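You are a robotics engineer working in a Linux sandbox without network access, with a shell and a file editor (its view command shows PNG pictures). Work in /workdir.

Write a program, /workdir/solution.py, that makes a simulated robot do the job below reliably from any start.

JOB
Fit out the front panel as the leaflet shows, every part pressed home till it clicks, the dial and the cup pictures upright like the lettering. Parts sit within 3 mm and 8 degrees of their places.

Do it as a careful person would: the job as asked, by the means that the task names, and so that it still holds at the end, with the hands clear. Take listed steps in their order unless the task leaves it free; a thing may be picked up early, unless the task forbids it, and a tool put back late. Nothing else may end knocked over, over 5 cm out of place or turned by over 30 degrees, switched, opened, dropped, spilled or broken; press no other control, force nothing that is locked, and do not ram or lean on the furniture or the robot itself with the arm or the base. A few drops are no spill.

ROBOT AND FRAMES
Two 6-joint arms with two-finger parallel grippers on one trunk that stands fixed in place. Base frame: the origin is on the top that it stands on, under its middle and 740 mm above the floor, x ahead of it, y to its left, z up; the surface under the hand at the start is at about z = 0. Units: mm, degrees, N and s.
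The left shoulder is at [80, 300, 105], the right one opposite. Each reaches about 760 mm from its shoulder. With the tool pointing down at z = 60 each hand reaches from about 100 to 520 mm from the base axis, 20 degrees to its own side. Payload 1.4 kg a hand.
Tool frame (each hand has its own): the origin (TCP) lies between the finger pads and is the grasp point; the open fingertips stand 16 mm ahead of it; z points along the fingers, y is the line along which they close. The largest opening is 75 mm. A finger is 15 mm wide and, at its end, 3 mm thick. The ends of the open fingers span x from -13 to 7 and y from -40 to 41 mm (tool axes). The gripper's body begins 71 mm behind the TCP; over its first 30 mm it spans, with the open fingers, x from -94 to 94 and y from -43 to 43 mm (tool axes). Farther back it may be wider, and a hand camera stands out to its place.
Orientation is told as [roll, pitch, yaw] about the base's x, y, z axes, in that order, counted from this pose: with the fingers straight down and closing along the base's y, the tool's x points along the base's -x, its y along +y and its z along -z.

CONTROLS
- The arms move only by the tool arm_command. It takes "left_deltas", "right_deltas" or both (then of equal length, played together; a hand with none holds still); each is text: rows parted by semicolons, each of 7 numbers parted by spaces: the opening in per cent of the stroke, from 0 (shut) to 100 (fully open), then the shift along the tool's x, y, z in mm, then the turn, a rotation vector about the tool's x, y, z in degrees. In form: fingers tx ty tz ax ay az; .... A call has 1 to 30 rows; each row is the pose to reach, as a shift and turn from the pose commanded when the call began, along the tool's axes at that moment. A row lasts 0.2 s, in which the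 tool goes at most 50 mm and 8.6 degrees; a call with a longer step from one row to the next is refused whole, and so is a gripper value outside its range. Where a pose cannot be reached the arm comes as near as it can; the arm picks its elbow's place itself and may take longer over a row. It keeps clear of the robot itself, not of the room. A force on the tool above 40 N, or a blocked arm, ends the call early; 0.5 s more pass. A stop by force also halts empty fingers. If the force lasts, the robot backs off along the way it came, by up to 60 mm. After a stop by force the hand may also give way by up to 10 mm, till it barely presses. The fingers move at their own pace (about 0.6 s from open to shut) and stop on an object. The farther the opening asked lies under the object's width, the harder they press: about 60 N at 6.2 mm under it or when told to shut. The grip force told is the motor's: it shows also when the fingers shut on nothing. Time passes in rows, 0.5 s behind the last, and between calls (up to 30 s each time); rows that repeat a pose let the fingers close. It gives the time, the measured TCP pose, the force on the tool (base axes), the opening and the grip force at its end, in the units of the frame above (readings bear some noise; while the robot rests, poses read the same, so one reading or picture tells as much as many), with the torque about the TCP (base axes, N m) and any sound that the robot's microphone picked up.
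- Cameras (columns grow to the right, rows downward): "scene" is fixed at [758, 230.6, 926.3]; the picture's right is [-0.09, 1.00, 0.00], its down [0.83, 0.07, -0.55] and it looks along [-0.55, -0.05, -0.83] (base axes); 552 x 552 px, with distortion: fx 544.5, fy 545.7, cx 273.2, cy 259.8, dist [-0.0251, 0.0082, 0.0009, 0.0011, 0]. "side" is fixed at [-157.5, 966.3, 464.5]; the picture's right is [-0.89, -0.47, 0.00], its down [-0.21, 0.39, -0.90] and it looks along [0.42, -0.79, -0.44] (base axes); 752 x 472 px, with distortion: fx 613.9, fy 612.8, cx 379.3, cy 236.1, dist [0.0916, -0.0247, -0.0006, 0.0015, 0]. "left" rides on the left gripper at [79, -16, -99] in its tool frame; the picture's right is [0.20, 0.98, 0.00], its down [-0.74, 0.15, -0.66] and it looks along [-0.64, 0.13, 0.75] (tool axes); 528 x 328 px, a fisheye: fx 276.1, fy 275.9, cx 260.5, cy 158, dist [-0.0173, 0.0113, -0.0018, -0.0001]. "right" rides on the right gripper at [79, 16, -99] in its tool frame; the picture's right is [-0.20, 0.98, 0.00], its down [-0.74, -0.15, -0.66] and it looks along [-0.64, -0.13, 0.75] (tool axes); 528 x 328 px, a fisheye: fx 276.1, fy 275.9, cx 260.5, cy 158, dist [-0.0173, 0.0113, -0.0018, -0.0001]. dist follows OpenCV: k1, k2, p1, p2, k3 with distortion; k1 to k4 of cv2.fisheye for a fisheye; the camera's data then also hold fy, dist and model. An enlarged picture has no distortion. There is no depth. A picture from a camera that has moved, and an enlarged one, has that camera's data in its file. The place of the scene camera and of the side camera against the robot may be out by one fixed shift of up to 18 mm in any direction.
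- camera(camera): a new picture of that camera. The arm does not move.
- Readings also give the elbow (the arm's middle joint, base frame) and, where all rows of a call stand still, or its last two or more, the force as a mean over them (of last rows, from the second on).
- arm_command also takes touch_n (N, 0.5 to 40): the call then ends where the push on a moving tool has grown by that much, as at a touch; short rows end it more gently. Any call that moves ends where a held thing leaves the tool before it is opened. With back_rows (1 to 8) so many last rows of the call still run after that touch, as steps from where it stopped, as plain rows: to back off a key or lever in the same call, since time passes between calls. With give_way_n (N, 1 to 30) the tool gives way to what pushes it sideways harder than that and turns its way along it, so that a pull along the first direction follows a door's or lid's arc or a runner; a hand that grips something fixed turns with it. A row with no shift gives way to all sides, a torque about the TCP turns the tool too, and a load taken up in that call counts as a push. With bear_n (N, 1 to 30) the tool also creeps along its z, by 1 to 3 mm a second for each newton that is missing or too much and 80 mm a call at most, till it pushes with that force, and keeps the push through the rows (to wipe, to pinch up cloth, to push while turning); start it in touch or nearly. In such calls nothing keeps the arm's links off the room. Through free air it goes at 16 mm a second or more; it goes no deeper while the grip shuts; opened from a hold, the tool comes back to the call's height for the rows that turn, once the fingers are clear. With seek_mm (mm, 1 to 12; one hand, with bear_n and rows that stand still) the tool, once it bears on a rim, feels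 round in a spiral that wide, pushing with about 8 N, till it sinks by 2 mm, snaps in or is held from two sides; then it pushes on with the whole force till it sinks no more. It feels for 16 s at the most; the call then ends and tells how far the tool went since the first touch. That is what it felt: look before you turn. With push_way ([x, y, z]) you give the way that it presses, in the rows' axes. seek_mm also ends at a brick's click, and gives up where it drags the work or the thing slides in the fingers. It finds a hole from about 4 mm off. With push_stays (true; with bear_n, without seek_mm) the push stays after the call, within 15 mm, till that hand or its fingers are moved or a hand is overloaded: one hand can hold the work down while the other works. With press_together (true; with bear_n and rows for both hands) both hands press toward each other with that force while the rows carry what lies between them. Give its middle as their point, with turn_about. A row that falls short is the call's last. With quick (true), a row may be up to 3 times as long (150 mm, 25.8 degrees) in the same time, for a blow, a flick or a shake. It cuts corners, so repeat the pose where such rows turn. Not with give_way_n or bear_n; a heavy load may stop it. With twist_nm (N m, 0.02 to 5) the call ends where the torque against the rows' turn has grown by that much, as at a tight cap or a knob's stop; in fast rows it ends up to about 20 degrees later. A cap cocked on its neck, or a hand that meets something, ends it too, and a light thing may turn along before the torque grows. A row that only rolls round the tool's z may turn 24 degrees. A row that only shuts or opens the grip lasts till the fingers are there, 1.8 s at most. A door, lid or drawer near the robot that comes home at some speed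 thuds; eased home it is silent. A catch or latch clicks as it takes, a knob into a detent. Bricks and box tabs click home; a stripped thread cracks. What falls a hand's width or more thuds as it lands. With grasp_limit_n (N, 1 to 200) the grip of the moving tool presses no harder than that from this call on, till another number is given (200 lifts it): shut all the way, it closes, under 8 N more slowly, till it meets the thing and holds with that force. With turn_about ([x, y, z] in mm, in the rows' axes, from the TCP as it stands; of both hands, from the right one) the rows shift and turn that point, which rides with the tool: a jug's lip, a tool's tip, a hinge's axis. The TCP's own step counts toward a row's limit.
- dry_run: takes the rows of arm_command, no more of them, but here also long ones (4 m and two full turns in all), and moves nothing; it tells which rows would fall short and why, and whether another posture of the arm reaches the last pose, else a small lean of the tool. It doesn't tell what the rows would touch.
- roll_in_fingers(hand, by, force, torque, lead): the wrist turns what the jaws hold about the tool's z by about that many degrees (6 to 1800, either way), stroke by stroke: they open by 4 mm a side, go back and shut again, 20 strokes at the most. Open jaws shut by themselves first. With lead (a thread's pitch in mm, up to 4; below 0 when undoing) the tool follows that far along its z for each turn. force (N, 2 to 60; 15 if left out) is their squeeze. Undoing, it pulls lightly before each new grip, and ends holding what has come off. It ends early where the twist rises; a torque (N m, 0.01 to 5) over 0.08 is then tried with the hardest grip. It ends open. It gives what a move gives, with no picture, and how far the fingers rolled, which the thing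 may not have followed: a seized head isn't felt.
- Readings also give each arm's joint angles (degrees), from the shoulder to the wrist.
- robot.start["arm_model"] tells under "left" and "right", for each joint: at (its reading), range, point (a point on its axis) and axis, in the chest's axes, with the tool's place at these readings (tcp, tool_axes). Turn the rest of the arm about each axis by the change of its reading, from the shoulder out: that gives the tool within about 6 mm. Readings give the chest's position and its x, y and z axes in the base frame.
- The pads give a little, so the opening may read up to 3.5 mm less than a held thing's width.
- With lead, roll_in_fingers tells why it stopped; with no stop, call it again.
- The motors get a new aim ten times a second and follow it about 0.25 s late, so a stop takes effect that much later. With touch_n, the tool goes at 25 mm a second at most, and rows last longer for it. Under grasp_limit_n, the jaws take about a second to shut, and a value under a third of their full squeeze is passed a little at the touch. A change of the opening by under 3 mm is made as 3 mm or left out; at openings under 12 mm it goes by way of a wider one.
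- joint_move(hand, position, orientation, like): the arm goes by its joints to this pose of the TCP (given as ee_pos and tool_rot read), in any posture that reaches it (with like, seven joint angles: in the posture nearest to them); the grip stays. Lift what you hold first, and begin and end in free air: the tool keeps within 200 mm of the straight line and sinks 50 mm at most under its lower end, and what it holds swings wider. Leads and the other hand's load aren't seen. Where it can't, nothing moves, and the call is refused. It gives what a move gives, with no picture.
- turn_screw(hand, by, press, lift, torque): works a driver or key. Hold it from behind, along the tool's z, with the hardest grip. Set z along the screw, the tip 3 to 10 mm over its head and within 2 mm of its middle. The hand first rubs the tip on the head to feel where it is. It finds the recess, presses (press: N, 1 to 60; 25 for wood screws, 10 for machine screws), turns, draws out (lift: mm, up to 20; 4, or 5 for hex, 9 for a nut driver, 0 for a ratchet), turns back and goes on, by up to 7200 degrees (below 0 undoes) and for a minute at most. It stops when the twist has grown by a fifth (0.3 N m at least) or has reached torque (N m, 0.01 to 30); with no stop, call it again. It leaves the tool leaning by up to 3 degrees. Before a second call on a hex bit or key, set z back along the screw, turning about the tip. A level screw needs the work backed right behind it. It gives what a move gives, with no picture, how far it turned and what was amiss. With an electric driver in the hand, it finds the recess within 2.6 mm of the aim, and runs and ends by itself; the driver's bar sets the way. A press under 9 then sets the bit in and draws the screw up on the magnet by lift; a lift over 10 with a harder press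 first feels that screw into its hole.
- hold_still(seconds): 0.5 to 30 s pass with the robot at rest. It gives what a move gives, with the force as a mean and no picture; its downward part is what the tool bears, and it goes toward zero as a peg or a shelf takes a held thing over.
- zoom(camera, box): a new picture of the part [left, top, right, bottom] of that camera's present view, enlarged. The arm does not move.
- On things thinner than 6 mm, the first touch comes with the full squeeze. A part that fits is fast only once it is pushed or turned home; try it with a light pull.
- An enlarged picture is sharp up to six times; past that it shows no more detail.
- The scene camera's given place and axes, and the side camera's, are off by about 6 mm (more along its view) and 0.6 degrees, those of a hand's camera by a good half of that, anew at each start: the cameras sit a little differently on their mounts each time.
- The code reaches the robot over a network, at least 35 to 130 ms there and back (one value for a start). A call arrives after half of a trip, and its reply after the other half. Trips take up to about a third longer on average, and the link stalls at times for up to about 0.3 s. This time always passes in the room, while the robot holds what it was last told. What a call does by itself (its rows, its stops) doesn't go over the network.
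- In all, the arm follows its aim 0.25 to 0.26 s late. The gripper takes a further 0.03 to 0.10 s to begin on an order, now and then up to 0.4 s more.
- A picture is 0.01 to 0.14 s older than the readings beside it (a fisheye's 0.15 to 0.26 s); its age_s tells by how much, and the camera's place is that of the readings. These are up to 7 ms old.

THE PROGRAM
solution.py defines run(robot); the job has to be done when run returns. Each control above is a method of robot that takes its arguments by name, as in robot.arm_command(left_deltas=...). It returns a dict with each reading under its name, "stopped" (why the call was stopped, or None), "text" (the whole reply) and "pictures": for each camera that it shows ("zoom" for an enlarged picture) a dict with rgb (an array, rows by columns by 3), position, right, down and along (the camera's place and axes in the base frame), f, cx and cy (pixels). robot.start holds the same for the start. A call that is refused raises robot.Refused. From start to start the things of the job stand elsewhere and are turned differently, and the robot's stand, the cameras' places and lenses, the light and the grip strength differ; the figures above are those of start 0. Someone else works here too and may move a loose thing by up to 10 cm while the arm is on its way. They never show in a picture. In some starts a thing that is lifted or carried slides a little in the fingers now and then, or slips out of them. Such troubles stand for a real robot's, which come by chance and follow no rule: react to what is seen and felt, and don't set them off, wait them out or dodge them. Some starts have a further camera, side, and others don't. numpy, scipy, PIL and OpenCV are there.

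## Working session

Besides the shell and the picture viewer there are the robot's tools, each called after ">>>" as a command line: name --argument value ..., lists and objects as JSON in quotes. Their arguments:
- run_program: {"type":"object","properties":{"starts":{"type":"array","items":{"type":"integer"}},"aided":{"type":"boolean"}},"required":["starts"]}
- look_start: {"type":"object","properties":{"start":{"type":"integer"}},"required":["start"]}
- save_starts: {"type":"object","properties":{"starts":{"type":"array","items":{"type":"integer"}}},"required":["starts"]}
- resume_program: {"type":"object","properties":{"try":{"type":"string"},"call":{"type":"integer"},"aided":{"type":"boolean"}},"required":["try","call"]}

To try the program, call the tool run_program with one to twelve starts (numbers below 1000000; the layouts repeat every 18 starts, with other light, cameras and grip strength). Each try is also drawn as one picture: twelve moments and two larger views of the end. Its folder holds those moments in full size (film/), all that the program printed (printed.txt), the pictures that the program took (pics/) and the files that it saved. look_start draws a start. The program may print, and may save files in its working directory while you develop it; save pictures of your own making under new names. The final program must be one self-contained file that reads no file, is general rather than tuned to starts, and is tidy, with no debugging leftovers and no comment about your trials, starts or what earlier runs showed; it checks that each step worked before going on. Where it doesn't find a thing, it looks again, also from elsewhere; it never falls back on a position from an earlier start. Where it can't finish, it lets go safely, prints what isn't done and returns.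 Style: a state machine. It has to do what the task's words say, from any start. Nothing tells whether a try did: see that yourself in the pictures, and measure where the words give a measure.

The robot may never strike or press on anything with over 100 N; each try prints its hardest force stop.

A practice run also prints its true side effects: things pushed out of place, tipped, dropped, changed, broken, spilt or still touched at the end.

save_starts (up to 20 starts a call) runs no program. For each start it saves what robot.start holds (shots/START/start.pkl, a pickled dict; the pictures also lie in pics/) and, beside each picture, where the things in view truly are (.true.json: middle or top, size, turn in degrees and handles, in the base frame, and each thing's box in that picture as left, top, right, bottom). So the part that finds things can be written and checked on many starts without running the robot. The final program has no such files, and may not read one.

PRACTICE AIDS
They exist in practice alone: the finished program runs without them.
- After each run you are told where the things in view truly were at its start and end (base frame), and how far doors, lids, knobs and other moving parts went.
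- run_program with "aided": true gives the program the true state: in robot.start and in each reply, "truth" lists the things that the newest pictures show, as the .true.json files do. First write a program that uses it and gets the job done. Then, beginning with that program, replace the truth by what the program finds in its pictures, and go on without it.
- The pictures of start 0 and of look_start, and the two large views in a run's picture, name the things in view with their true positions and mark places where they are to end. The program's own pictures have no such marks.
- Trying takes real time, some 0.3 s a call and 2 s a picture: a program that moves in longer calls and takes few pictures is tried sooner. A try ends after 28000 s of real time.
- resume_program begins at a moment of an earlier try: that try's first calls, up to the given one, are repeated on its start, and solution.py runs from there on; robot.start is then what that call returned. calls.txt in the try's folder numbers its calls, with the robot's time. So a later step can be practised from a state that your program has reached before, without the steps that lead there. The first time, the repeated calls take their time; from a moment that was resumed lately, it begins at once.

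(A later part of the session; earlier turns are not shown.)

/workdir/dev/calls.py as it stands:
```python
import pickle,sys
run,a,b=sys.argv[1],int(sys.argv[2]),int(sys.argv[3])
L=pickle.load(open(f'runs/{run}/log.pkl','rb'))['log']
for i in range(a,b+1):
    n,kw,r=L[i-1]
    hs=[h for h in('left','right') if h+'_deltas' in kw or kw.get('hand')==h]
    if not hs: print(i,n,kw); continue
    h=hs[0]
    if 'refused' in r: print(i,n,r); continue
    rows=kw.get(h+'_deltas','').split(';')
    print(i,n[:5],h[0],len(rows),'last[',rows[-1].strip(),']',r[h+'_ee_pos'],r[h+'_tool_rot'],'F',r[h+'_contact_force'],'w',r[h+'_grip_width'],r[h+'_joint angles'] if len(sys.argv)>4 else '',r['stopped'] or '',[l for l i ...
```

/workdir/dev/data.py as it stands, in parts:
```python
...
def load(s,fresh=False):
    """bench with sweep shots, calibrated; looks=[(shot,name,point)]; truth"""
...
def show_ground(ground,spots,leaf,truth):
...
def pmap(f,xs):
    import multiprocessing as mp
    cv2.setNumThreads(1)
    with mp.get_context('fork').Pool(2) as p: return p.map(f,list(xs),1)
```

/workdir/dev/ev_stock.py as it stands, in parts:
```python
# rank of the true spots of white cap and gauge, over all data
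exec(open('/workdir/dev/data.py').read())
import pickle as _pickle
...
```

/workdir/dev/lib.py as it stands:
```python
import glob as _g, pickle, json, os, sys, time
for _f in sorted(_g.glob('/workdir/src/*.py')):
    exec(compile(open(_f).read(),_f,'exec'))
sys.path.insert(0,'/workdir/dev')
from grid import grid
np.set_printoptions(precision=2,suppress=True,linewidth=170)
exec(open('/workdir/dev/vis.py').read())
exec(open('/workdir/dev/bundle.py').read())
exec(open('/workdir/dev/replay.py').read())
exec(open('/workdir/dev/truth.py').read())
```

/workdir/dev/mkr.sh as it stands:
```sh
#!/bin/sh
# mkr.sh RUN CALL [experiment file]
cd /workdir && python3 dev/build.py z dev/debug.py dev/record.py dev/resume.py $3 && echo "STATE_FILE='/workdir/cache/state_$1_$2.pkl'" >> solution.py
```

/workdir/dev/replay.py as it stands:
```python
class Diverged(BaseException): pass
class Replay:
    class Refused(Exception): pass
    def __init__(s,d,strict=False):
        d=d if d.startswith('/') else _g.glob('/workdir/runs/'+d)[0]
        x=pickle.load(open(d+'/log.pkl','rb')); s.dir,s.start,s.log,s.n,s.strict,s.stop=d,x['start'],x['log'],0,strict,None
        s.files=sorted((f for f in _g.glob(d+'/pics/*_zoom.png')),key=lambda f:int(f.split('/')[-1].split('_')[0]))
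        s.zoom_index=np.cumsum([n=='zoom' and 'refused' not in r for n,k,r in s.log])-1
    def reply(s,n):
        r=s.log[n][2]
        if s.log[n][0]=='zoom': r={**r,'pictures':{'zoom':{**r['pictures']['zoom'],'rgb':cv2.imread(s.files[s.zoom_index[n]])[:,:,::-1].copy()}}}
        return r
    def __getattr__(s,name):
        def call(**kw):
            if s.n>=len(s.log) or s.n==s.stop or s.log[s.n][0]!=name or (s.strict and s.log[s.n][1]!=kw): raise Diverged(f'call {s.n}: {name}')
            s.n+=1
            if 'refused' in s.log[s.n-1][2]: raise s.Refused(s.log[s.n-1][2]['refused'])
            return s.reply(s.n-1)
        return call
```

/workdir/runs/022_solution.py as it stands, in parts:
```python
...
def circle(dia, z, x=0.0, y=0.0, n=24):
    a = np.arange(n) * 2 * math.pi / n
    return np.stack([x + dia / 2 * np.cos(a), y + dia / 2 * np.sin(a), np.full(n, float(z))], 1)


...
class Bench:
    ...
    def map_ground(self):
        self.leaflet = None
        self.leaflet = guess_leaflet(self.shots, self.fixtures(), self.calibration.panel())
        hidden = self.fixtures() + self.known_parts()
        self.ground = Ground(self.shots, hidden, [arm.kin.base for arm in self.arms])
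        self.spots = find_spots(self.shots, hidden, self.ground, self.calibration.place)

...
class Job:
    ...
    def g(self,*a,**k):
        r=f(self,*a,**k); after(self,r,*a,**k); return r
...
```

View /workdir/pics/g.png

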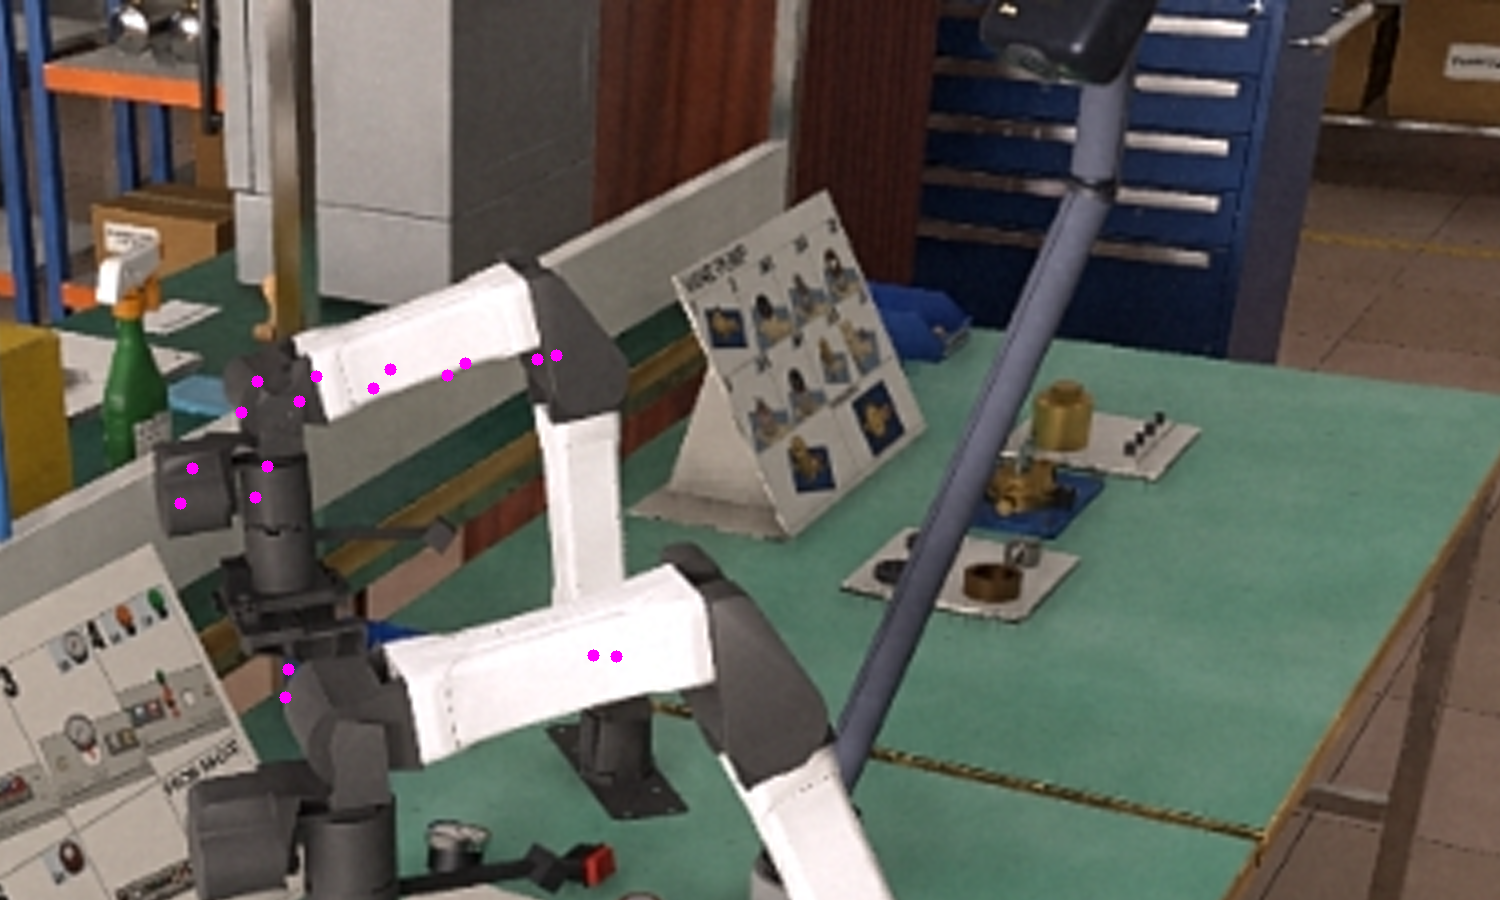

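```bash
cd /workdir && ls cache | tr '\n' ' ' | cut -c1-2500; echo; cat dev/state.py dev/states.sh dev/resume.py dev/data.py; nproc; free -g | head -2
```

```text
body.pkl cal0.pkl cal1.pkl cal10.pkl cal11.pkl cal12.pkl cal13.pkl cal14.pkl cal15.pkl cal16.pkl cal17.pkl cal2.pkl cal3.pkl cal4.pkl cal5.pkl cal6.pkl cal7.pkl cal8.pkl cal9.pkl poses.pkl scale.npy sight0.pkl sight1.pkl sight10.pkl sight11.pkl sight12.pkl sight13.pkl sight14.pkl sight15.pkl sight16.pkl sight17.pkl sight2.pkl sight3.pkl sight4.pkl sight5.pkl sight6.pkl sight7.pkl sight8.pkl sight9.pkl state_017_start5_479.pkl state_017_start5_530.pkl state_017_start5_539.pkl state_017_start5_637.pkl state_020_start0_73.pkl state_020_start14_74.pkl state_020_start1_438.pkl state_020_start1_73.pkl state_020_start3_73.pkl state_020_start7_163.pkl state_020_start7_196.pkl state_020_start7_74.pkl state_020_start9_73.pkl state_021_start20_74.pkl state_021_start22_74.pkl state_021_start25_74.pkl state_021_start29_73.pkl state_021_start31_74.pkl state_021_start33_74.pkl 

# state.py RUN CALL:STATE ... : replays runs/NNN_solution.py and pickles the job at those state boundaries -> cache/state_RUN_CALL.pkl
import sys,glob as _g,pickle
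_run_name=sys.argv[1]; _wanted={(int(a.split(':')[0]),a.split(':')[1]) for a in sys.argv[2:]}
exec(compile(open(f'/workdir/runs/{_run_name[:3]}_solution.py').read(),'sol','exec'))
exec(open('/workdir/dev/replay.py').read())
_PICS[0]=False
class _P(pickle.Pickler):
    def persistent_id(s,o): return 'robot' if o is robot else None
def _gs(s): return {k:({} if k=='_blurred' else v) for k,v in s.__dict__.items() if k!='image'}
Shot.__getstate__=_gs
robot=Replay(_run_name,True); job=Job(robot); _JOB[0]=job; state=job.survey
while _wanted:
    key=(robot.n,state.__name__)
    if key in _wanted:
        _wanted.remove(key); _P(open(f'/workdir/cache/state_{_run_name}_{robot.n}.pkl','wb')).dump((job,key[1])); print('saved',key,flush=True)
        if not _wanted: break
    try: state=state()
    except (Blocked,robot.Refused): state=job.recover
#!/bin/sh
# states.sh STATE RUN... : pickles the first time that state begins
st=$1; shift
for r in "$@"; do n=$(grep -m1 "== $st " /workdir/runs/$r/debug.txt | cut -d' ' -f1); echo "$r $n:$st"; done | xargs -P 2 -L 1 python3 /workdir/dev/state.py
# dev only: goes on from a pickled job (STATE_FILE is set by dev/mkr.sh)
def load_job(robot,f):
    class U(_pickle.Unpickler):
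        def persistent_load(s,x): return robot
        def find_class(s,m,n): return globals()[n] if m=='__main__' else super().find_class(m,n)
    job,name=U(open(f,'rb')).load()
    for p,fresh in zip(job.bench.parts,parts_in_order()):
        for k,v in fresh.__dict__.items():
            if k not in ('pose','handled','home'): setattr(p,k,v)
    _JOB[0]=job
    return job,name
def _plain_run(robot):
    job,name=load_job(robot,STATE_FILE)
    if 'experiment' in globals(): return experiment(job)
    job.survey=getattr(job,name); job.run()
exec(open('/workdir/dev/lib.py').read())
DIRS={s:('012' if s in (7,9) else '013' if s<7 else '014')+f'_start{s}' for s in range(18)}
COL=dict(yellow=(0,255,255),green=(0,255,0),blue=(255,80,0),red=(0,0,255),orange=(0,140,255),brown=(30,60,120),white=(255,255,255),dark=(255,0,255))
def load(s,fresh=False):
    """bench with sweep shots, calibrated; looks=[(shot,name,point)]; truth"""
    robot=Replay(DIRS[s]); b=Bench(robot); x=pickle.load(open(robot.dir+'/looks.pkl','rb')); idx={n:(name,p) for n,name,p in x['looks']}
    cf=f'/workdir/cache/cal{s}.pkl'; c=pickle.load(open(cf,'rb')) if os.path.exists(cf) and not fresh else None
    looks,cal=[],[]
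    for n,(name,kw,r) in enumerate(robot.log):
        if name=='zoom':
            a=b.arms[kw['camera']=='right']; robot.n=n
            if kw['box']==[130,68,390,328] and len(b.shots)==0:
                if c is None: a.find_fingers()
            elif len(b.shots)<24: b.shots.append(a.zoom(kw['box']))
            elif n in idx: looks.append((a.zoom(kw['box']),*idx[n]))
            else: cal.append(a.zoom(kw['box']))
        elif 'refused' not in r:
            for a in b.arms: a.take(r)
    if c is None:
        ok=b.find_panel(); p0=b.calibration.place.copy(); oks=[b.see_panel(x) for x in cal]
        c=dict(mounts=[a.mount for a in b.arms],errors=[a.errors for a in b.arms],place=b.calibration.place,cov=b.calibration.cov,ok=ok,oks=oks,p0=p0); pickle.dump(c,open(cf,'wb'))
    for a,m,e in zip(b.arms,c['mounts'],c['errors']): a.mount=m; a.learn(e)
    b.calibration=Calibration(b.arms,*c['place']); b.calibration.cov=c['cov']; b.c=c; b.cal_shots=cal
    return b,looks,x['truth']
def show_ground(ground,spots,leaf,truth):
    h=ground.heights[::2,::2]; im=np.dstack([np.where(h>20,80,h*20),ground.mat*70+np.where(h>20,0,h*20),np.where(h>20,60+h*.45,h*20)]).astype(np.uint8)[::-1,::-1].copy()
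    P=lambda p:(int((800-p[1])/2),int((900-p[0])/2))
    if leaf is not None: cv2.polylines(im,[np.array([P(p) for p in apply(leaf,rect(420,193,0,0,96))])],True,(255,255,0),1)
    for t in truth:
        if 'leaf' in t['name'] or 'board' in t['name']: cv2.polylines(im,[np.array([P(p) for p in apply(pose(rot((0,0,t['yaw'])),t['centre']),rect(*t['size'][:2],0))])],True,(0,0,255),1)
        else: cv2.drawMarker(im,P(t['centre']),(0,0,0),cv2.MARKER_CROSS,14,2)
    for s in spots: cv2.circle(im,P(s.point),int(3+s.strength*14),COL[s.cue],2)
    return im
def pmap(f,xs):
    import multiprocessing as mp
    cv2.setNumThreads(1)
    with mp.get_context('fork').Pool(2) as p: return p.map(f,list(xs),1)
2
               total        used        free      shared  buff/cache   available
Mem:               3           0           3           0           0           3
```

```bash
cd /workdir && cat > dev/ev_ground.py <<'E'
exec(open('/workdir/dev/data.py').read())
def one(s):
    b,looks,truth=load(s); b.map_ground()
    im=show_ground(b.ground,[],b.leaflet,truth)
    P=lambda p:(int((800-p[1])/2),int((900-p[0])/2))
    for a in b.arms:
        for r in (330,450): cv2.circle(im,P(a.kin.base),r//2,(200,200,200),1)
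    cv2.putText(im,str(s),(10,40),0,1.3,(255,255,255),3)
    cv2.imwrite(f'/workdir/pics/gr{s}.png',im)
    pickle.dump((b.ground,b.leaflet,b.calibration.place),open(f'/workdir/cache/ground{s}.pkl','wb'))
pmap(one,range(18))
ims=[cv2.resize(cv2.imread(f'/workdir/pics/gr{s}.png'),(400,300),interpolation=cv2.INTER_AREA) for s in range(18)]+[np.zeros((300,400,3),np.uint8)]*2
cv2.imwrite('/workdir/pics/g.png',np.vstack([np.hstack(ims[4*k:4*k+4]) for k in range(5)]))
E
time python3 dev/ev_ground.py 2>&1 | tail -5
```

```text
real	0m57.086s
user	1m48.793s
sys	0m1.202s
```

View /workdir/pics/g.png

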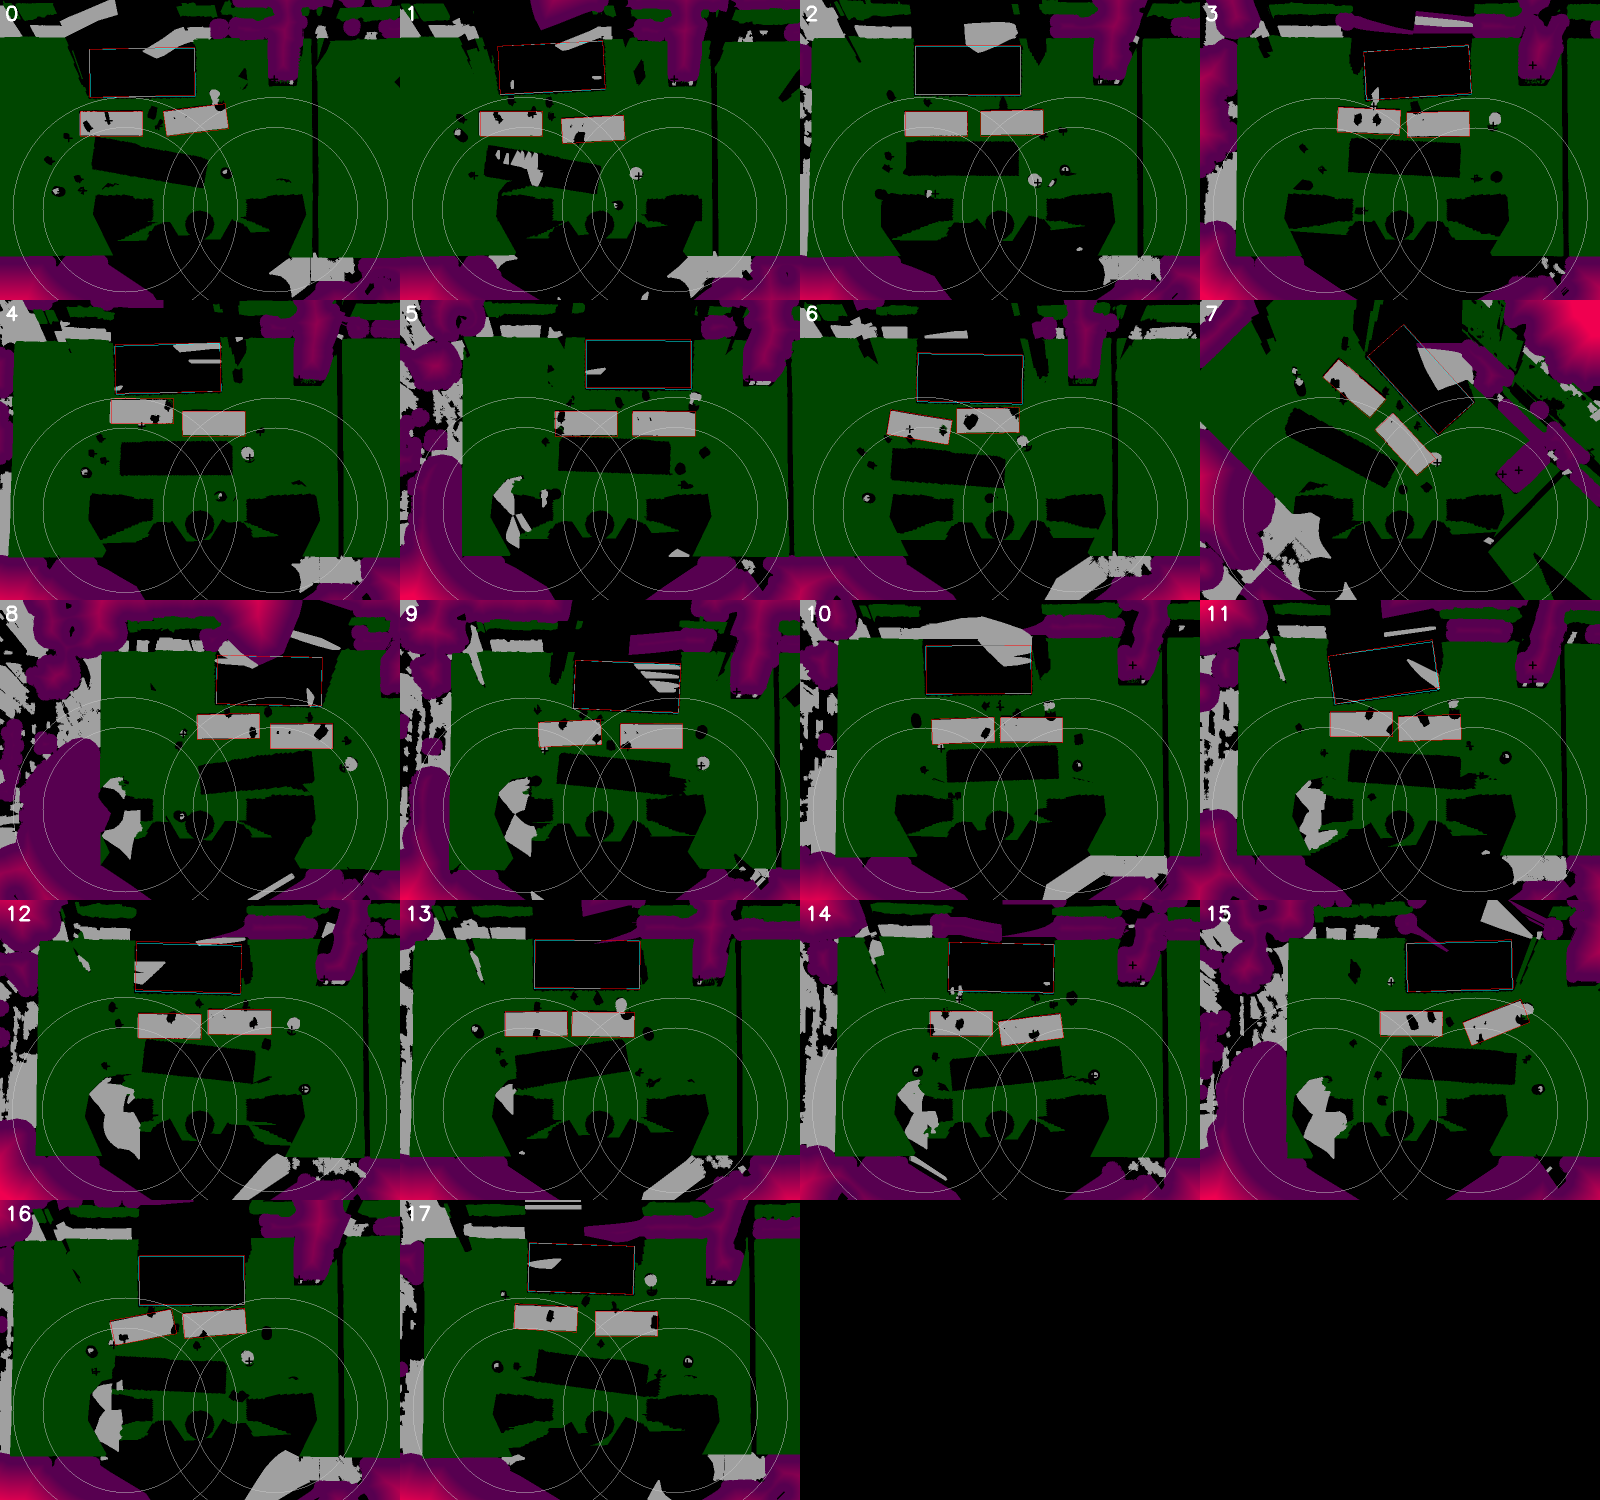

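```bash
cd /workdir && W=230 dev/lg 022_start26 . 138 165; python3 dev/calls.py 022_start26 150 157 j| cut -c1-300; echo; W=230 dev/lg 022_start26 . 262 309; python3 dev/calls.py 022_start26 298 302 j| cut -c1-300
```

```text
138 settle [0.1 -0.4 -0.5 -0.3 -0.2 0. ]
139 measure p0.97/255 s0.95 a0.99 q0.74 sh0.9 foot [0.4 -0.7 12.6] rot [0. -0.4 -0.4] at [2.6 -0.1 18.7] cal [0. -0. 0.5] v43
143 settle [0.9 -0.7 0.3 -0.4 -0. 0.5]
144 measure p0.97/250 s0.95 a0.98 q0.74 sh0.9 foot [-0.1 -0.7 11.5] rot [0.1 -0.2 -0.6] at [2.7 -0. 18.7] cal [-0.1 0.1 0.4] v44
147 settle [0.2 0.1 -0.1 -0.2 0.1 -0.1]
148 measure p0.97/260 s0.94 a0.98 q0.74 sh0.9 foot [0.6 -0.1 11.7] rot [0.3 -0.4 0.1] at [2.7 -0.1 18.7] cal [-0. -0. 0.5] v45
148 == insert white cap left t 284.90
148 height 11.74
149 height 6.13
150 ## heard: snap
150 rub
150 height -0.09
150 height -0.09
151 height 1.03
152 press 9 F [1.6 -3.6 15.9] enc [-1.9 -0.9 -1.5] clicks 1 w 18.80
153 press 15 F [-0.2 -0.1 21. ] enc [-2.7 -1.3 -2.7] clicks 1 w 18.80
154 press 21 F [-0.1 -1.3 26.5] enc [-4.7 -1.3 -5.5] clicks 1 w 18.80
160 == check white cap left t 308.90
161 measure p0.91/290 cal [0.2 0.4 0.2] v46
161 seated s0.94 a0.97 q0.75 sh0.9 [0.3 0.2 1.5 0.2] [-0.1 0.2 0.2] clicks 1 v47
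161 == next_part white cap left t 308.90
161 == approach yellow cap left t 308.90
161 pick right tilt 11.75 y -0.00 [444.1 -275.5 25.5] open 34.00
150 arm_c l 30 last[ 0.000 15.520 -1.106 22.216 0.456 4.016 -0.112 ] [187.5, -160.6, 68.2] [0.3, -15.7, -81.7] F [0.5, -1.3, 6.2] w 18.8 [74.6, 44.1, 0.0, 55.9, 64.4, 88.4, -6.9]  ['heard: snap']
151 arm_c l 4 last[ 0.000 -14.068 1.277 -21.605 -0.341 -4.870 0.211 ] [188.7, -160.6, 69.4] [0.4, -16.5, -81.7] F [1.2, -3.6, 1.8] w 18.8 [74.5, 43.1, 0.0, 57.4, 63.1, 88.3, -6.9]  []
152 arm_c l 6 last[ 0.000 33.023 -4.177 42.814 1.523 7.827 -0.285 ] [187.1, -160.5, 66.8] [0.2, -16.3, -81.8] F [1.6, -3.6, 15.9] w 18.8 [74.6, 43.1, 0.0, 57.9, 62.7, 88.2, -6.9]  []
153 arm_c l 6 last[ 0.000 19.855 0.584 19.727 -0.111 5.040 -0.171 ] [186.6, -159.7, 65.6] [0.3, -16.3, -81.9] F [-0.2, -0.1, 21.0] w 18.8 [74.6, 42.9, 0.0, 58.5, 62.4, 88.2, -7.0]  []
154 arm_c l 6 last[ 0.000 16.140 -1.132 20.354 0.465 4.307 -0.117 ] [186.5, -157.9, 62.7] [0.2, -15.8, -81.9] F [-0.1, -1.3, 26.5] w 18.8 [74.6, 43.0, 0.0, 59.0, 62.3, 88.2, -7.1]  []
155 arm_c l 6 last[ 0.000 12.985 -0.910 16.908 0.389 3.589 -0.094 ] [187.5, -160.5, 68.1] [0.4, -16.7, -81.9] F [0.6, -0.6, 3.6] w 18.8 [74.6, 42.7, 0.0, 58.3, 62.4, 88.3, -7.0] stopped in row 6 (left hand): the arm was blocked; the commanded pose is now the measured one []
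156 arm_c l 4 last[ 0.000 -1.425 -0.036 -1.391 0.021 -0.285 -0.166 ] [188.0, -160.4, 68.7] [0.4, -16.7, -81.8] F [-0.9, 1.9, 2.2] w 18.8 [74.5, 42.7, 0.0, 58.3, 62.4, 88.3, -7.0]  []
157 arm_c l 2 last[ 0.000 -0.146 0.513 -0.580 -0.029 0.001 -0.096 ] [188.0, -160.4, 68.7] [0.4, -16.7, -81.8] F [-0.2, 2.7, 2.5] w 18.8 [74.5, 42.7, 0.0, 58.3, 62.4, 88.3, -7.0]  []

264 settle [0.9 1.7 1.8 0.8 0.6 0.1]
267 hold True s0.73 a0.72 q0.40 sh0.9 w 19.20 off [1.8 0. 0.3 -0.3 -0.1 0. ] at [2.6 0. 15.7] v69
267 == carry red cap right t 498.20
267 plan seat tilt 12.52 [207.8 -279.3 58.7] rel 0.70
268 == align red cap right t 502.60
269 measure p0.85/243 s0.81 a0.78 q0.48 sh0.9 foot [1.9 -3.1 27.1] rot [0.8 1.2 -0.4] at [2.7 0. 15.7] cal [-0.1 -0.1 -0.3] v70
272 settle [0.1 0.1 -0.6 0.7 0.5 -0.6]
273 measure p0.85/225 s0.86 a0.78 q0.51 sh0.9 foot [-0.2 -0.2 12.2] rot [-0.5 0.5 0.7] at [2.7 0. 15.7] cal [-0.1 -0.5 -0.2] v71
273 == insert red cap right t 509.00
273 height 12.16
274 height 7.60
275 rub
275 height 7.31
277 measure p0.85/212 s0.83 a0.79 q0.50 sh0.9 foot [0.1 -2.5 7.8] rot [-0.8 0.2 0.5] at [2.7 -0.1 15.6] cal [-0.2 -0. -0.2] v72
277 height 7.80
277 lower 0.77
278 == align red cap right t 522.40
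279 measure p0.87/217 s0.83 a0.79 q0.50 sh0.9 foot [1.5 -1.5 12.2] rot [-0.2 1.7 0.9] at [2.3 -0.2 16.5] cal [-0.1 -0.1 -0.1] v73
282 settle [0.1 0.3 -0.1 0. 0.4 -0.7]
283 measure p0.84/230 s0.87 a0.79 q0.52 sh0.9 foot [0.1 -0.6 12.1] rot [-0.3 -0.2 0.7] at [2.3 -0.1 16.4] cal [0.1 -0.2 -0.4] v74
283 == insert red cap right t 529.10
283 height 12.10
284 height 7.00
285 rub
285 height 6.88
287 measure p0.86/210 s0.83 a0.80 q0.50 sh0.9 foot [1.1 -2.9 7.1] rot [-0.5 0.3 0.8] at [2.4 -0.2 16.4] cal [0.3 -0.3 -0.2] v75
287 height 7.11
287 lower 0.29
288 == align red cap right t 542.60
289 measure p0.85/225 s0.84 a0.80 q0.51 sh0.9 foot [0.8 -1.7 12.2] rot [0.1 0.4 0.8] at [2.2 -0.2 16.6] cal [-0. -0. -0.1] v76
292 settle [0.1 0.3 -0.5 -0.5 0.2 -0.4]
293 measure p0.83/238 s0.85 a0.80 q0.51 sh0.9 foot [-2.4 -0.4 12.2] rot [-0.2 -0.3 0.4] at [2.3 -0.2 16.6] cal [0.1 -0.3 -0.2] v77
293 == insert red cap right t 549.30
293 height 12.22
294 height 6.46
295 rub
295 height 5.54
295 height 5.54
296 height 6.74
297 press 9 F [0.6 0. 21.1] enc [-2.4 -1.9 5.1] clicks 3 w 19.00
298 press 15 F [0.9 -2.6 26.6] enc [-2.7 -3.8 3.2] clicks 3 w 19.00
299 press 21 F [0.9 -1.7 33.7] enc [-2.8 -3.8 3. ] clicks 3 w 19.00
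302 measure p0.82/228 s0.84 a0.79 q0.50 sh0.9 foot [-3.1 -1.6 6.7] rot [-0.1 -0. -0.6] at [2.3 -0.2 16.6] cal [0.2 0.6 -0.3] v78
302 height 6.68
303 measure p0.82/228 s0.84 a0.80 q0.51 sh0.9 foot [-3.2 -1.6 6.7] rot [-0. -0.1 -0.6] at [2.3 -0.2 16.6] cal [0.2 0.5 -0.3] v79
303 height 6.68
303 lower -0.02
304 == align red cap right t 572.60
305 measure p0.84/237 s0.83 a0.79 q0.50 sh0.9 foot [-2.8 -1.2 13. ] rot [0.2 -0.3 0.3] at [2.3 -0.1 16.5] cal [-0. -0.1 -0.3] v80
309 settle [-0.1 0. 0.6 -0.3 -0.7 0.1]
298 arm_c r 6 last[ 0.000 0.120 9.992 7.386 -2.699 -0.622 0.093 ] [204.5, -278.0, 60.0] [3.7, -14.5, 96.3] F [0.9, -2.6, 26.6] w 19.0 [8.9, -24.2, 0.0, 137.1, 70.2, 75.4, -88.2]  []
299 arm_c r 6 last[ 0.000 1.925 7.513 6.920 -2.031 0.000 0.558 ] [204.5, -277.9, 59.8] [3.8, -14.5, 96.3] F [0.9, -1.7, 33.7] w 19.0 [8.9, -24.1, 0.0, 137.1, 70.2, 75.3, -88.2]  []
300 arm_c r 6 last[ 0.000 1.604 6.268 5.734 -1.692 0.000 0.467 ] [205.9, -277.3, 62.1] [3.0, -14.7, 96.3] F [-0.2, -0.4, 6.0] w 19.0 [8.8, -24.6, 0.0, 136.8, 70.2, 75.2, -88.2] stopped in row 6 (right hand): the force on the tool passed its limit at 41 N (the readings are from after the stop); the c
301 arm_c r 4 last[ 0.000 -3.077 -1.490 -0.163 0.193 -0.579 0.066 ] [206.6, -276.6, 63.2] [2.9, -14.6, 96.4] F [-2.3, -2.5, 3.2] w 19.0 [9.2, -24.6, 0.0, 136.6, 70.3, 75.3, -87.9]  []
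302 zoom {'camera': 'right', 'box': [87, 0, 415, 328]}
```

```bash
cd /workdir && python3 dev/calls.py 022_start26 270 297 j| grep -v zoom | sed 's/last\[[^]]*\]//' | cut -c1-200; for r in 022_start33 022_start30; do dev/st $r | grep -v "\] ok$"; done
```

```text
270 arm_c r 5  [206.8, -281.9, 66.8] [3.3, -12.7, 97.5] F [0.1, 0.1, -0.6] w 19.2 [9.3, -24.3, 0.0, 135.7, 71.6, 77.2, -88.9]  []
271 arm_c r 7  [208.5, -279.8, 67.9] [2.4, -12.6, 97.9] F [1.9, 0.5, 0.7] w 19.2 [10.2, -24.9, 0.0, 135.7, 71.1, 77.3, -88.2]  []
272 arm_c r 7  [208.4, -279.4, 67.9] [2.4, -12.6, 98.1] F [0.9, 0.1, 1.3] w 19.0 [10.3, -24.9, 0.0, 135.7, 71.1, 77.3, -88.2]  []
274 arm_c r 9  [205.7, -279.6, 63.4] [2.7, -12.6, 98.1] F [0.9, 0.1, 8.4] w 19.0 [10.4, -25.1, 0.0, 136.8, 70.5, 77.3, -88.2]  []
275 arm_c r 30  [206.1, -279.7, 63.1] [2.6, -12.9, 97.7] F [0.6, -1.9, 14.4] w 19.0 [10.0, -25.1, 0.0, 136.9, 70.3, 77.0, -88.2]  []
276 arm_c r 4  [205.9, -279.6, 63.5] [2.4, -12.9, 97.7] F [0.9, -0.2, 0.9] w 19.0 [10.1, -25.3, 0.0, 136.9, 70.3, 77.0, -88.2]  []
278 arm_c r 5  [206.9, -281.1, 68.8] [2.8, -12.3, 98.2] F [-1.6, -1.6, -1.4] w 19.0 [10.2, -24.9, 0.0, 135.5, 71.8, 77.6, -88.6]  []
280 arm_c r 7  [209.0, -282.5, 68.5] [2.2, -14.1, 97.8] F [0.9, 1.1, 0.5] w 19.0 [7.6, -24.9, 0.0, 135.5, 71.7, 75.9, -90.7]  []
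281 arm_c r 7  [207.8, -280.1, 68.4] [2.5, -14.0, 97.8] F [1.6, 0.0, 1.3] w 19.0 [8.6, -24.9, 0.0, 135.5, 71.7, 76.0, -89.8]  []
282 arm_c r 7  [207.9, -280.1, 68.3] [2.5, -14.0, 97.9] F [1.9, 0.1, 0.4] w 19.0 [8.6, -24.9, 0.0, 135.5, 71.7, 76.0, -89.9]  []
284 arm_c r 8  [205.5, -280.7, 63.3] [3.0, -14.0, 97.7] F [-0.6, 0.8, 8.0] w 19.0 [8.5, -24.8, 0.0, 136.7, 71.0, 76.0, -89.9]  []
285 arm_c r 30  [205.9, -281.2, 63.1] [2.6, -13.8, 97.7] F [1.0, 0.6, 12.6] w 19.0 [8.5, -25.0, 0.0, 136.9, 70.7, 76.1, -89.8]  []
286 arm_c r 4  [205.8, -281.2, 63.5] [2.6, -13.8, 97.7] F [0.2, 1.2, 0.7] w 19.0 [8.4, -25.2, 0.0, 136.9, 70.8, 76.2, -89.8]  []
288 arm_c r 6  [206.7, -280.7, 68.9] [2.9, -13.8, 97.7] F [1.6, 1.0, -0.1] w 19.0 [8.6, -24.8, 0.0, 135.4, 72.1, 76.1, -89.9]  []
290 arm_c r 7  [207.4, -278.8, 68.9] [2.7, -13.8, 97.3] F [1.1, -2.0, 0.4] w 19.0 [9.3, -24.8, 0.0, 135.4, 71.7, 76.1, -88.6]  []
291 arm_c r 7  [207.5, -278.7, 68.8] [2.7, -13.9, 97.6] F [-0.1, 0.1, 2.1] w 19.0 [9.3, -24.8, 0.0, 135.4, 71.7, 76.1, -88.9]  []
292 arm_c r 7  [207.7, -278.0, 68.8] [2.5, -14.7, 97.3] F [-0.7, 0.4, 0.0] w 19.0 [8.5, -24.8, 0.0, 135.4, 71.7, 75.2, -89.4]  []
294 arm_c r 10  [206.5, -277.9, 63.1] [2.8, -14.7, 97.5] F [0.8, -0.5, 7.4] w 19.0 [8.7, -24.6, 0.0, 136.7, 70.5, 75.2, -89.4]  []
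295 arm_c r 30  [206.4, -278.0, 62.2] [2.9, -14.9, 96.9] F [-1.0, -0.1, 11.6] w 19.0 [8.4, -24.6, 0.0, 136.8, 70.4, 75.1, -89.3]  []
296 arm_c r 4  [206.6, -277.5, 63.3] [2.5, -14.6, 97.1] F [-2.4, -1.1, 4.9] w 19.0 [8.9, -25.0, 0.0, 136.8, 70.3, 75.3, -88.8]  []
297 arm_c r 6  [206.3, -278.1, 61.8] [3.3, -14.4, 96.3] F [0.6, 0.0, 21.1] w 19.0 [8.8, -24.2, 0.0, 136.8, 70.2, 75.5, -88.2]  []
surv take 
108 [white cap] appr gras carr look set_ seek ok
189 [green cap] appr gras carr look set_ seek ok
296 [gauge right] appr gras !!Blocked(stopped in row)@303 reco seek ok
338 [orange lens] appr gras carr alig inse alig inse alig inse alig inse alig inse alig inse alig inse alig inse mist carr look set_ seek appr gras carr alig inse chec pres *snap chec 
540 [green lens] appr gras carr look set_ seek appr gras carr alig inse chec pres *snap chec 
595 [rocker right] appr gras carr look set_ seek appr gras carr alig inse chec pres *snap chec 
703 [right t] fini repo 

surv take 
207 [blue cap] seek ok
436 [orange lens] appr gras carr look set_ seek appr gras carr alig inse alig inse alig inse alig inse alig inse alig mist carr alig mist carr look set_ seek appr seek appr gras carr alig carr alig inse chec pres *snap chec 
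667 [rocker right] appr gras carr look set_ seek appr gras carr alig inse chec pres *snap chec 
790 [left t] fini repo 
```

```bash
cd /workdir && W=200 dev/lg 022_start33 "measure|height|lower|hold|plan|rub|press|seated" 338 540 | sed 's/measure //; s/ cal .* v/ v/' | awk '{ if ($2=="height") printf "h%s ",$3; else if ($2=="rub") printf "rub "; else printf "\n%s ",$0}'
```

```text
338 p0.95/164 v69 
338 seated s0.86 a0.95 q0.75 sh0.9 [0.2 -0.7 0.9 0.3] [0. 0.2 -0.7] clicks 1 v70 
347 hold True s0.59 a0.57 q0.19 sh0.9 w 16.30 off [-0.1 0. 0.6 -0. 0. 0. ] at [-4.8 0. 18.9] v72 
347 plan seat tilt 44.13 [199.3 -340.2 47.9] rel 5.30 
349 p0.98/204 s0.75 a0.87 q0.35 sh0.9 foot [1.1 -0.2 42.8] rot [0.7 0.2 0. ] at [-3.9 -0. 18.4] v73 
351 p0.97/213 s0.82 a0.89 q0.40 sh0.9 foot [1. -0.5 26.1] rot [-0.1 0.1 -0. ] at [-3.9 -0. 18.5] v74 
355 p0.97/212 s0.84 a0.90 q0.41 sh0.9 foot [0.5 -0.5 25.7] rot [-0.5 0.4 0. ] at [-3.9 0. 18.5] v75 h25.69 h20.58 rub h15.42 
359 p0.98/197 s0.81 a0.91 q0.40 sh0.9 foot [1.1 0.1 15.9] rot [-0.3 0.2 0. ] at [-3.7 0. 18.5] v76 h15.86 
359 lower -2.90 
361 p0.98/210 s0.72 a0.88 q0.37 sh0.9 foot [1.9 0.7 30.6] rot [-0.4 0.2 0. ] at [-2.3 0.4 16.2] v77 
363 p0.98/207 s0.73 a0.88 q0.37 sh0.9 foot [0.5 -0.2 25.6] rot [-0. -0.2 0. ] at [-2.3 0.4 16.2] v78 h25.60 h17.26 rub h16.94 
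367 p0.98/198 s0.79 a0.88 q0.40 sh0.9 foot [0.7 0.1 17.8] rot [-0. -0.2 0. ] at [-2.2 0.4 16.2] v79 h17.76 
367 lower -1.57 
369 p0.98/206 s0.71 a0.85 q0.36 sh0.9 foot [2.5 0.8 28.1] rot [0. -0.5 0. ] at [-1.5 0.6 15. ] v80 
373 p0.98/206 s0.77 a0.86 q0.39 sh0.9 foot [1.9 -0.9 25.8] rot [-0.1 1. 0. ] at [-1.5 0.6 15. ] v81 
378 p0.98/208 s0.75 a0.86 q0.38 sh0.9 foot [2.6 -1. 26.2] rot [0.9 1.1 -0. ] at [-1.5 0.6 15. ] v82 h26.24 h22.50 rub h21.99 
382 p0.98/199 s0.75 a0.86 q0.38 sh0.9 foot [1.9 -0.3 23.3] rot [1.2 1.7 0. ] at [-1.5 0.6 15. ] v83 h23.25 
382 lower 2.27 
384 p0.99/198 s0.73 a0.86 q0.36 sh0.9 foot [4. -0.6 24.8] rot [1.2 0.8 0. ] at [-2.8 0.3 16.9] v84 
386 p0.99/208 s0.75 a0.89 q0.38 sh0.9 foot [-1.8 -0.2 24.9] rot [0. 0.4 0. ] at [-2.8 0.3 16.9] v85 
390 p0.99/205 s0.84 a0.90 q0.43 sh0.9 foot [-2.4 0.5 25.3] rot [-0.1 0.2 0. ] at [-2.8 0.3 16.9] v86 h25.32 h24.26 rub h23.46 
394 p0.99/191 s0.64 a0.88 q0.32 sh0.9 foot [-12.1 2. 25.4] rot [-0.1 3.4 -0. ] at [-2.2 0.4 17. ] v87 h25.32 
394 lower 3.00 
396 p0.99/203 s0.72 a0.90 q0.35 sh0.9 foot [-3.3 1.1 25. ] rot [0.1 -0. 0. ] at [-3.7 0. 19.5] v88 
401 p0.98/210 s0.69 a0.90 q0.34 sh0.9 foot [-0.2 1.9 25.1] rot [0.6 -0.9 0. ] at [-3.7 0. 19.5] v89 
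404 p0.98/208 s0.69 a0.90 q0.34 sh0.9 foot [0.9 1.8 25.1] rot [0.5 -0.9 0. ] at [-3.7 0. 19.5] v90 h25.09 h13.78 h13.78 h13.78 
407 press 4 F [0.1 0.6 16.2] enc [0.4 0.8 13.8] clicks 6 w 16.00 
409 p0.98/200 s0.69 a0.91 q0.34 sh0.9 foot [-0.9 1.1 16. ] rot [-0.1 0.5 0. ] at [-3.6 0. 19.5] v91 h15.98 
410 p0.98/200 s0.68 a0.91 q0.34 sh0.9 foot [-0.9 1.1 16. ] rot [-0.1 0.5 -0. ] at [-3.6 0. 19.6] v92 h15.98 
410 lower -2.81 
412 p0.98/206 s0.69 a0.88 q0.35 sh0.9 foot [3.6 2. 28.4] rot [0.7 -1.3 0. ] at [-2.3 0.3 17.2] v93 
416 p0.95/212 s0.68 a0.88 q0.34 sh0.9 foot [0.7 -2.1 25. ] rot [-0.2 0.3 -0. ] at [-2.3 0.3 17.2] v94 
421 p0.97/212 s0.70 a0.89 q0.36 sh0.9 foot [-0.6 -1.7 24.7] rot [0.3 0.5 0. ] at [-2.3 0.3 17.2] v95 h24.72 h18.21 rub h17.88 
425 p0.98/202 s0.69 a0.86 q0.34 sh0.9 foot [-0.5 0.2 18.8] rot [0.9 0.6 0. ] at [-2.3 0.3 17.2] v96 h18.81 
425 lower -0.83 
427 p0.97/211 s0.68 a0.88 q0.35 sh0.9 foot [0.4 -2. 26.2] rot [0.4 0.1 0. ] at [-1.9 0.4 16.5] v97 
432 p0.96/210 s0.69 a0.87 q0.35 sh0.9 foot [3.8 -1.8 26. ] rot [1.4 -0.3 0. ] at [-2. 0.4 16.5] v98 
437 p0.96/210 s0.69 a0.86 q0.35 sh0.9 foot [4.1 -1.4 25.9] rot [1.1 -0.2 0. ] at [-2. 0.4 16.5] v99 
442 p0.96/202 s0.69 a0.87 q0.35 sh0.9 foot [4.7 -1.6 26. ] rot [1.3 0.2 0. ] at [-1.9 0.4 16.5] v100 h26.00 h20.62 rub h19.96 
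446 p0.98/203 s0.69 a0.86 q0.34 sh0.9 foot [0.9 0.1 21.5] rot [1.7 1.5 0. ] at [-1.9 0.4 16.5] v101 h21.50 
446 lower 1.05 
448 p0.97/205 s0.73 a0.89 q0.37 sh0.9 foot [5.6 -1. 24.9] rot [1.4 -0.6 0. ] at [-2.6 0.3 17.4] v102 
454 p0.98/204 s0.73 a0.89 q0.37 sh0.9 foot [-0.9 1.2 23.3] rot [-0.7 -0.4 -0. ] at [-2.5 0.3 17.4] v103 
459 p0.99/198 s0.66 a0.87 q0.33 sh0.9 foot [-3.7 2.1 24.3] rot [-1.2 -0.5 -0. ] at [-1.9 0.4 17.5] v104 
464 p0.99/199 s0.63 a0.87 q0.32 sh0.9 foot [-4.2 2. 24.7] rot [-0.3 -0.3 -0. ] at [-1.9 0.4 17.5] v105 
469 p0.99/198 s0.61 a0.87 q0.31 sh0.9 foot [-7.7 0.1 26.3] rot [-0.1 1.5 -0. ] at [-1.8 0.4 17.6] v106 
474 p0.99/200 s0.63 a0.86 q0.31 sh0.9 foot [-6.1 0.2 25.7] rot [0.5 0.3 0. ] at [-1.8 0.4 17.6] v107 
479 p0.99/201 s0.63 a0.86 q0.32 sh0.9 foot [-6.2 0.4 25.7] rot [0.3 0.4 0. ] at [-1.8 0.4 17.6] v108 
484 p0.99/206 s0.63 a0.86 q0.31 sh0.9 foot [-3.2 1.3 24.1] rot [1. -0.2 0. ] at [-1.8 0.4 17.6] v109 h24.13 h23.80 rub h19.43 
492 p0.99/199 s0.75 a0.90 q0.47 sh0.9 foot [3.4 -0.5 21.6] rot [-7. -24.7 -0. ] at [-4.3 0.2 15.4] v110 h19.94 
492 lower -0.04 
495 hold True s0.78 a0.87 q0.47 sh0.9 w 16.20 off [0.1 0.1 0.2 -0. 1.2 -0. ] at [-4.2 0.3 15.6] v111 
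495 plan stop tilt 10.74 [229. -571.6 23. ] rel 0.00 
497 hold True s0.85 a0.84 q0.50 sh0.9 w 16.20 off [0.1 0.1 0.1 -0.1 1.6 -0.2] at [-4.2 0.2 15.6] v112 
515 hold True s0.77 a0.89 q0.36 sh0.9 w 16.20 off [0.7 0.1 0.3 0.2 -0.1 0.1] at [-2.2 0.1 18.9] v115 
515 plan seat tilt 36.38 [200.8 -340.1 47.5] rel 4.84 
517 p0.99/183 s0.86 a0.92 q0.42 sh0.9 foot [2.2 0.4 40.8] rot [0.1 -0.4 -0. ] at [-2.2 0.1 18.9] v116 
521 p0.99/175 s0.87 a0.92 q0.43 sh0.9 foot [0.3 -0.4 25.4] rot [-0.5 -0.1 -0. ] at [-2.2 0.1 18.9] v117 h25.40 h13.65 h13.65 h13.65 
524 press 4 F [-1.8 -1.3 14.7] enc [0.9 0.6 12.1] clicks 6 w 16.20 
526 p0.99/168 s0.89 a0.93 q0.44 sh0.9 foot [-0.3 0.6 14. ] rot [0.2 0.3 0. ] at [-2.1 0. 18.9] v118 h14.05 
531 p0.99/177 v119 
531 seated s0.88 a0.91 q0.50 sh1.0 [0.3 5.8 1.5 0. ] [0. 0.3 5.8] clicks 0 v120 
531 == press orange lens right t 973.50 
533 p0.96/207 v121 
536 press 9 F [1.8 -0.6 13.8] enc [0.9 0.6 18.3] clicks 7 w 0.00 heard: snap 
540 p0.95/221 v122 
540 seated s0.83 a0.90 q0.53 sh0.9 [0.2 1.1 0.9 0. ] [-0.2 0.1 1.1] clicks 1 v123 
```

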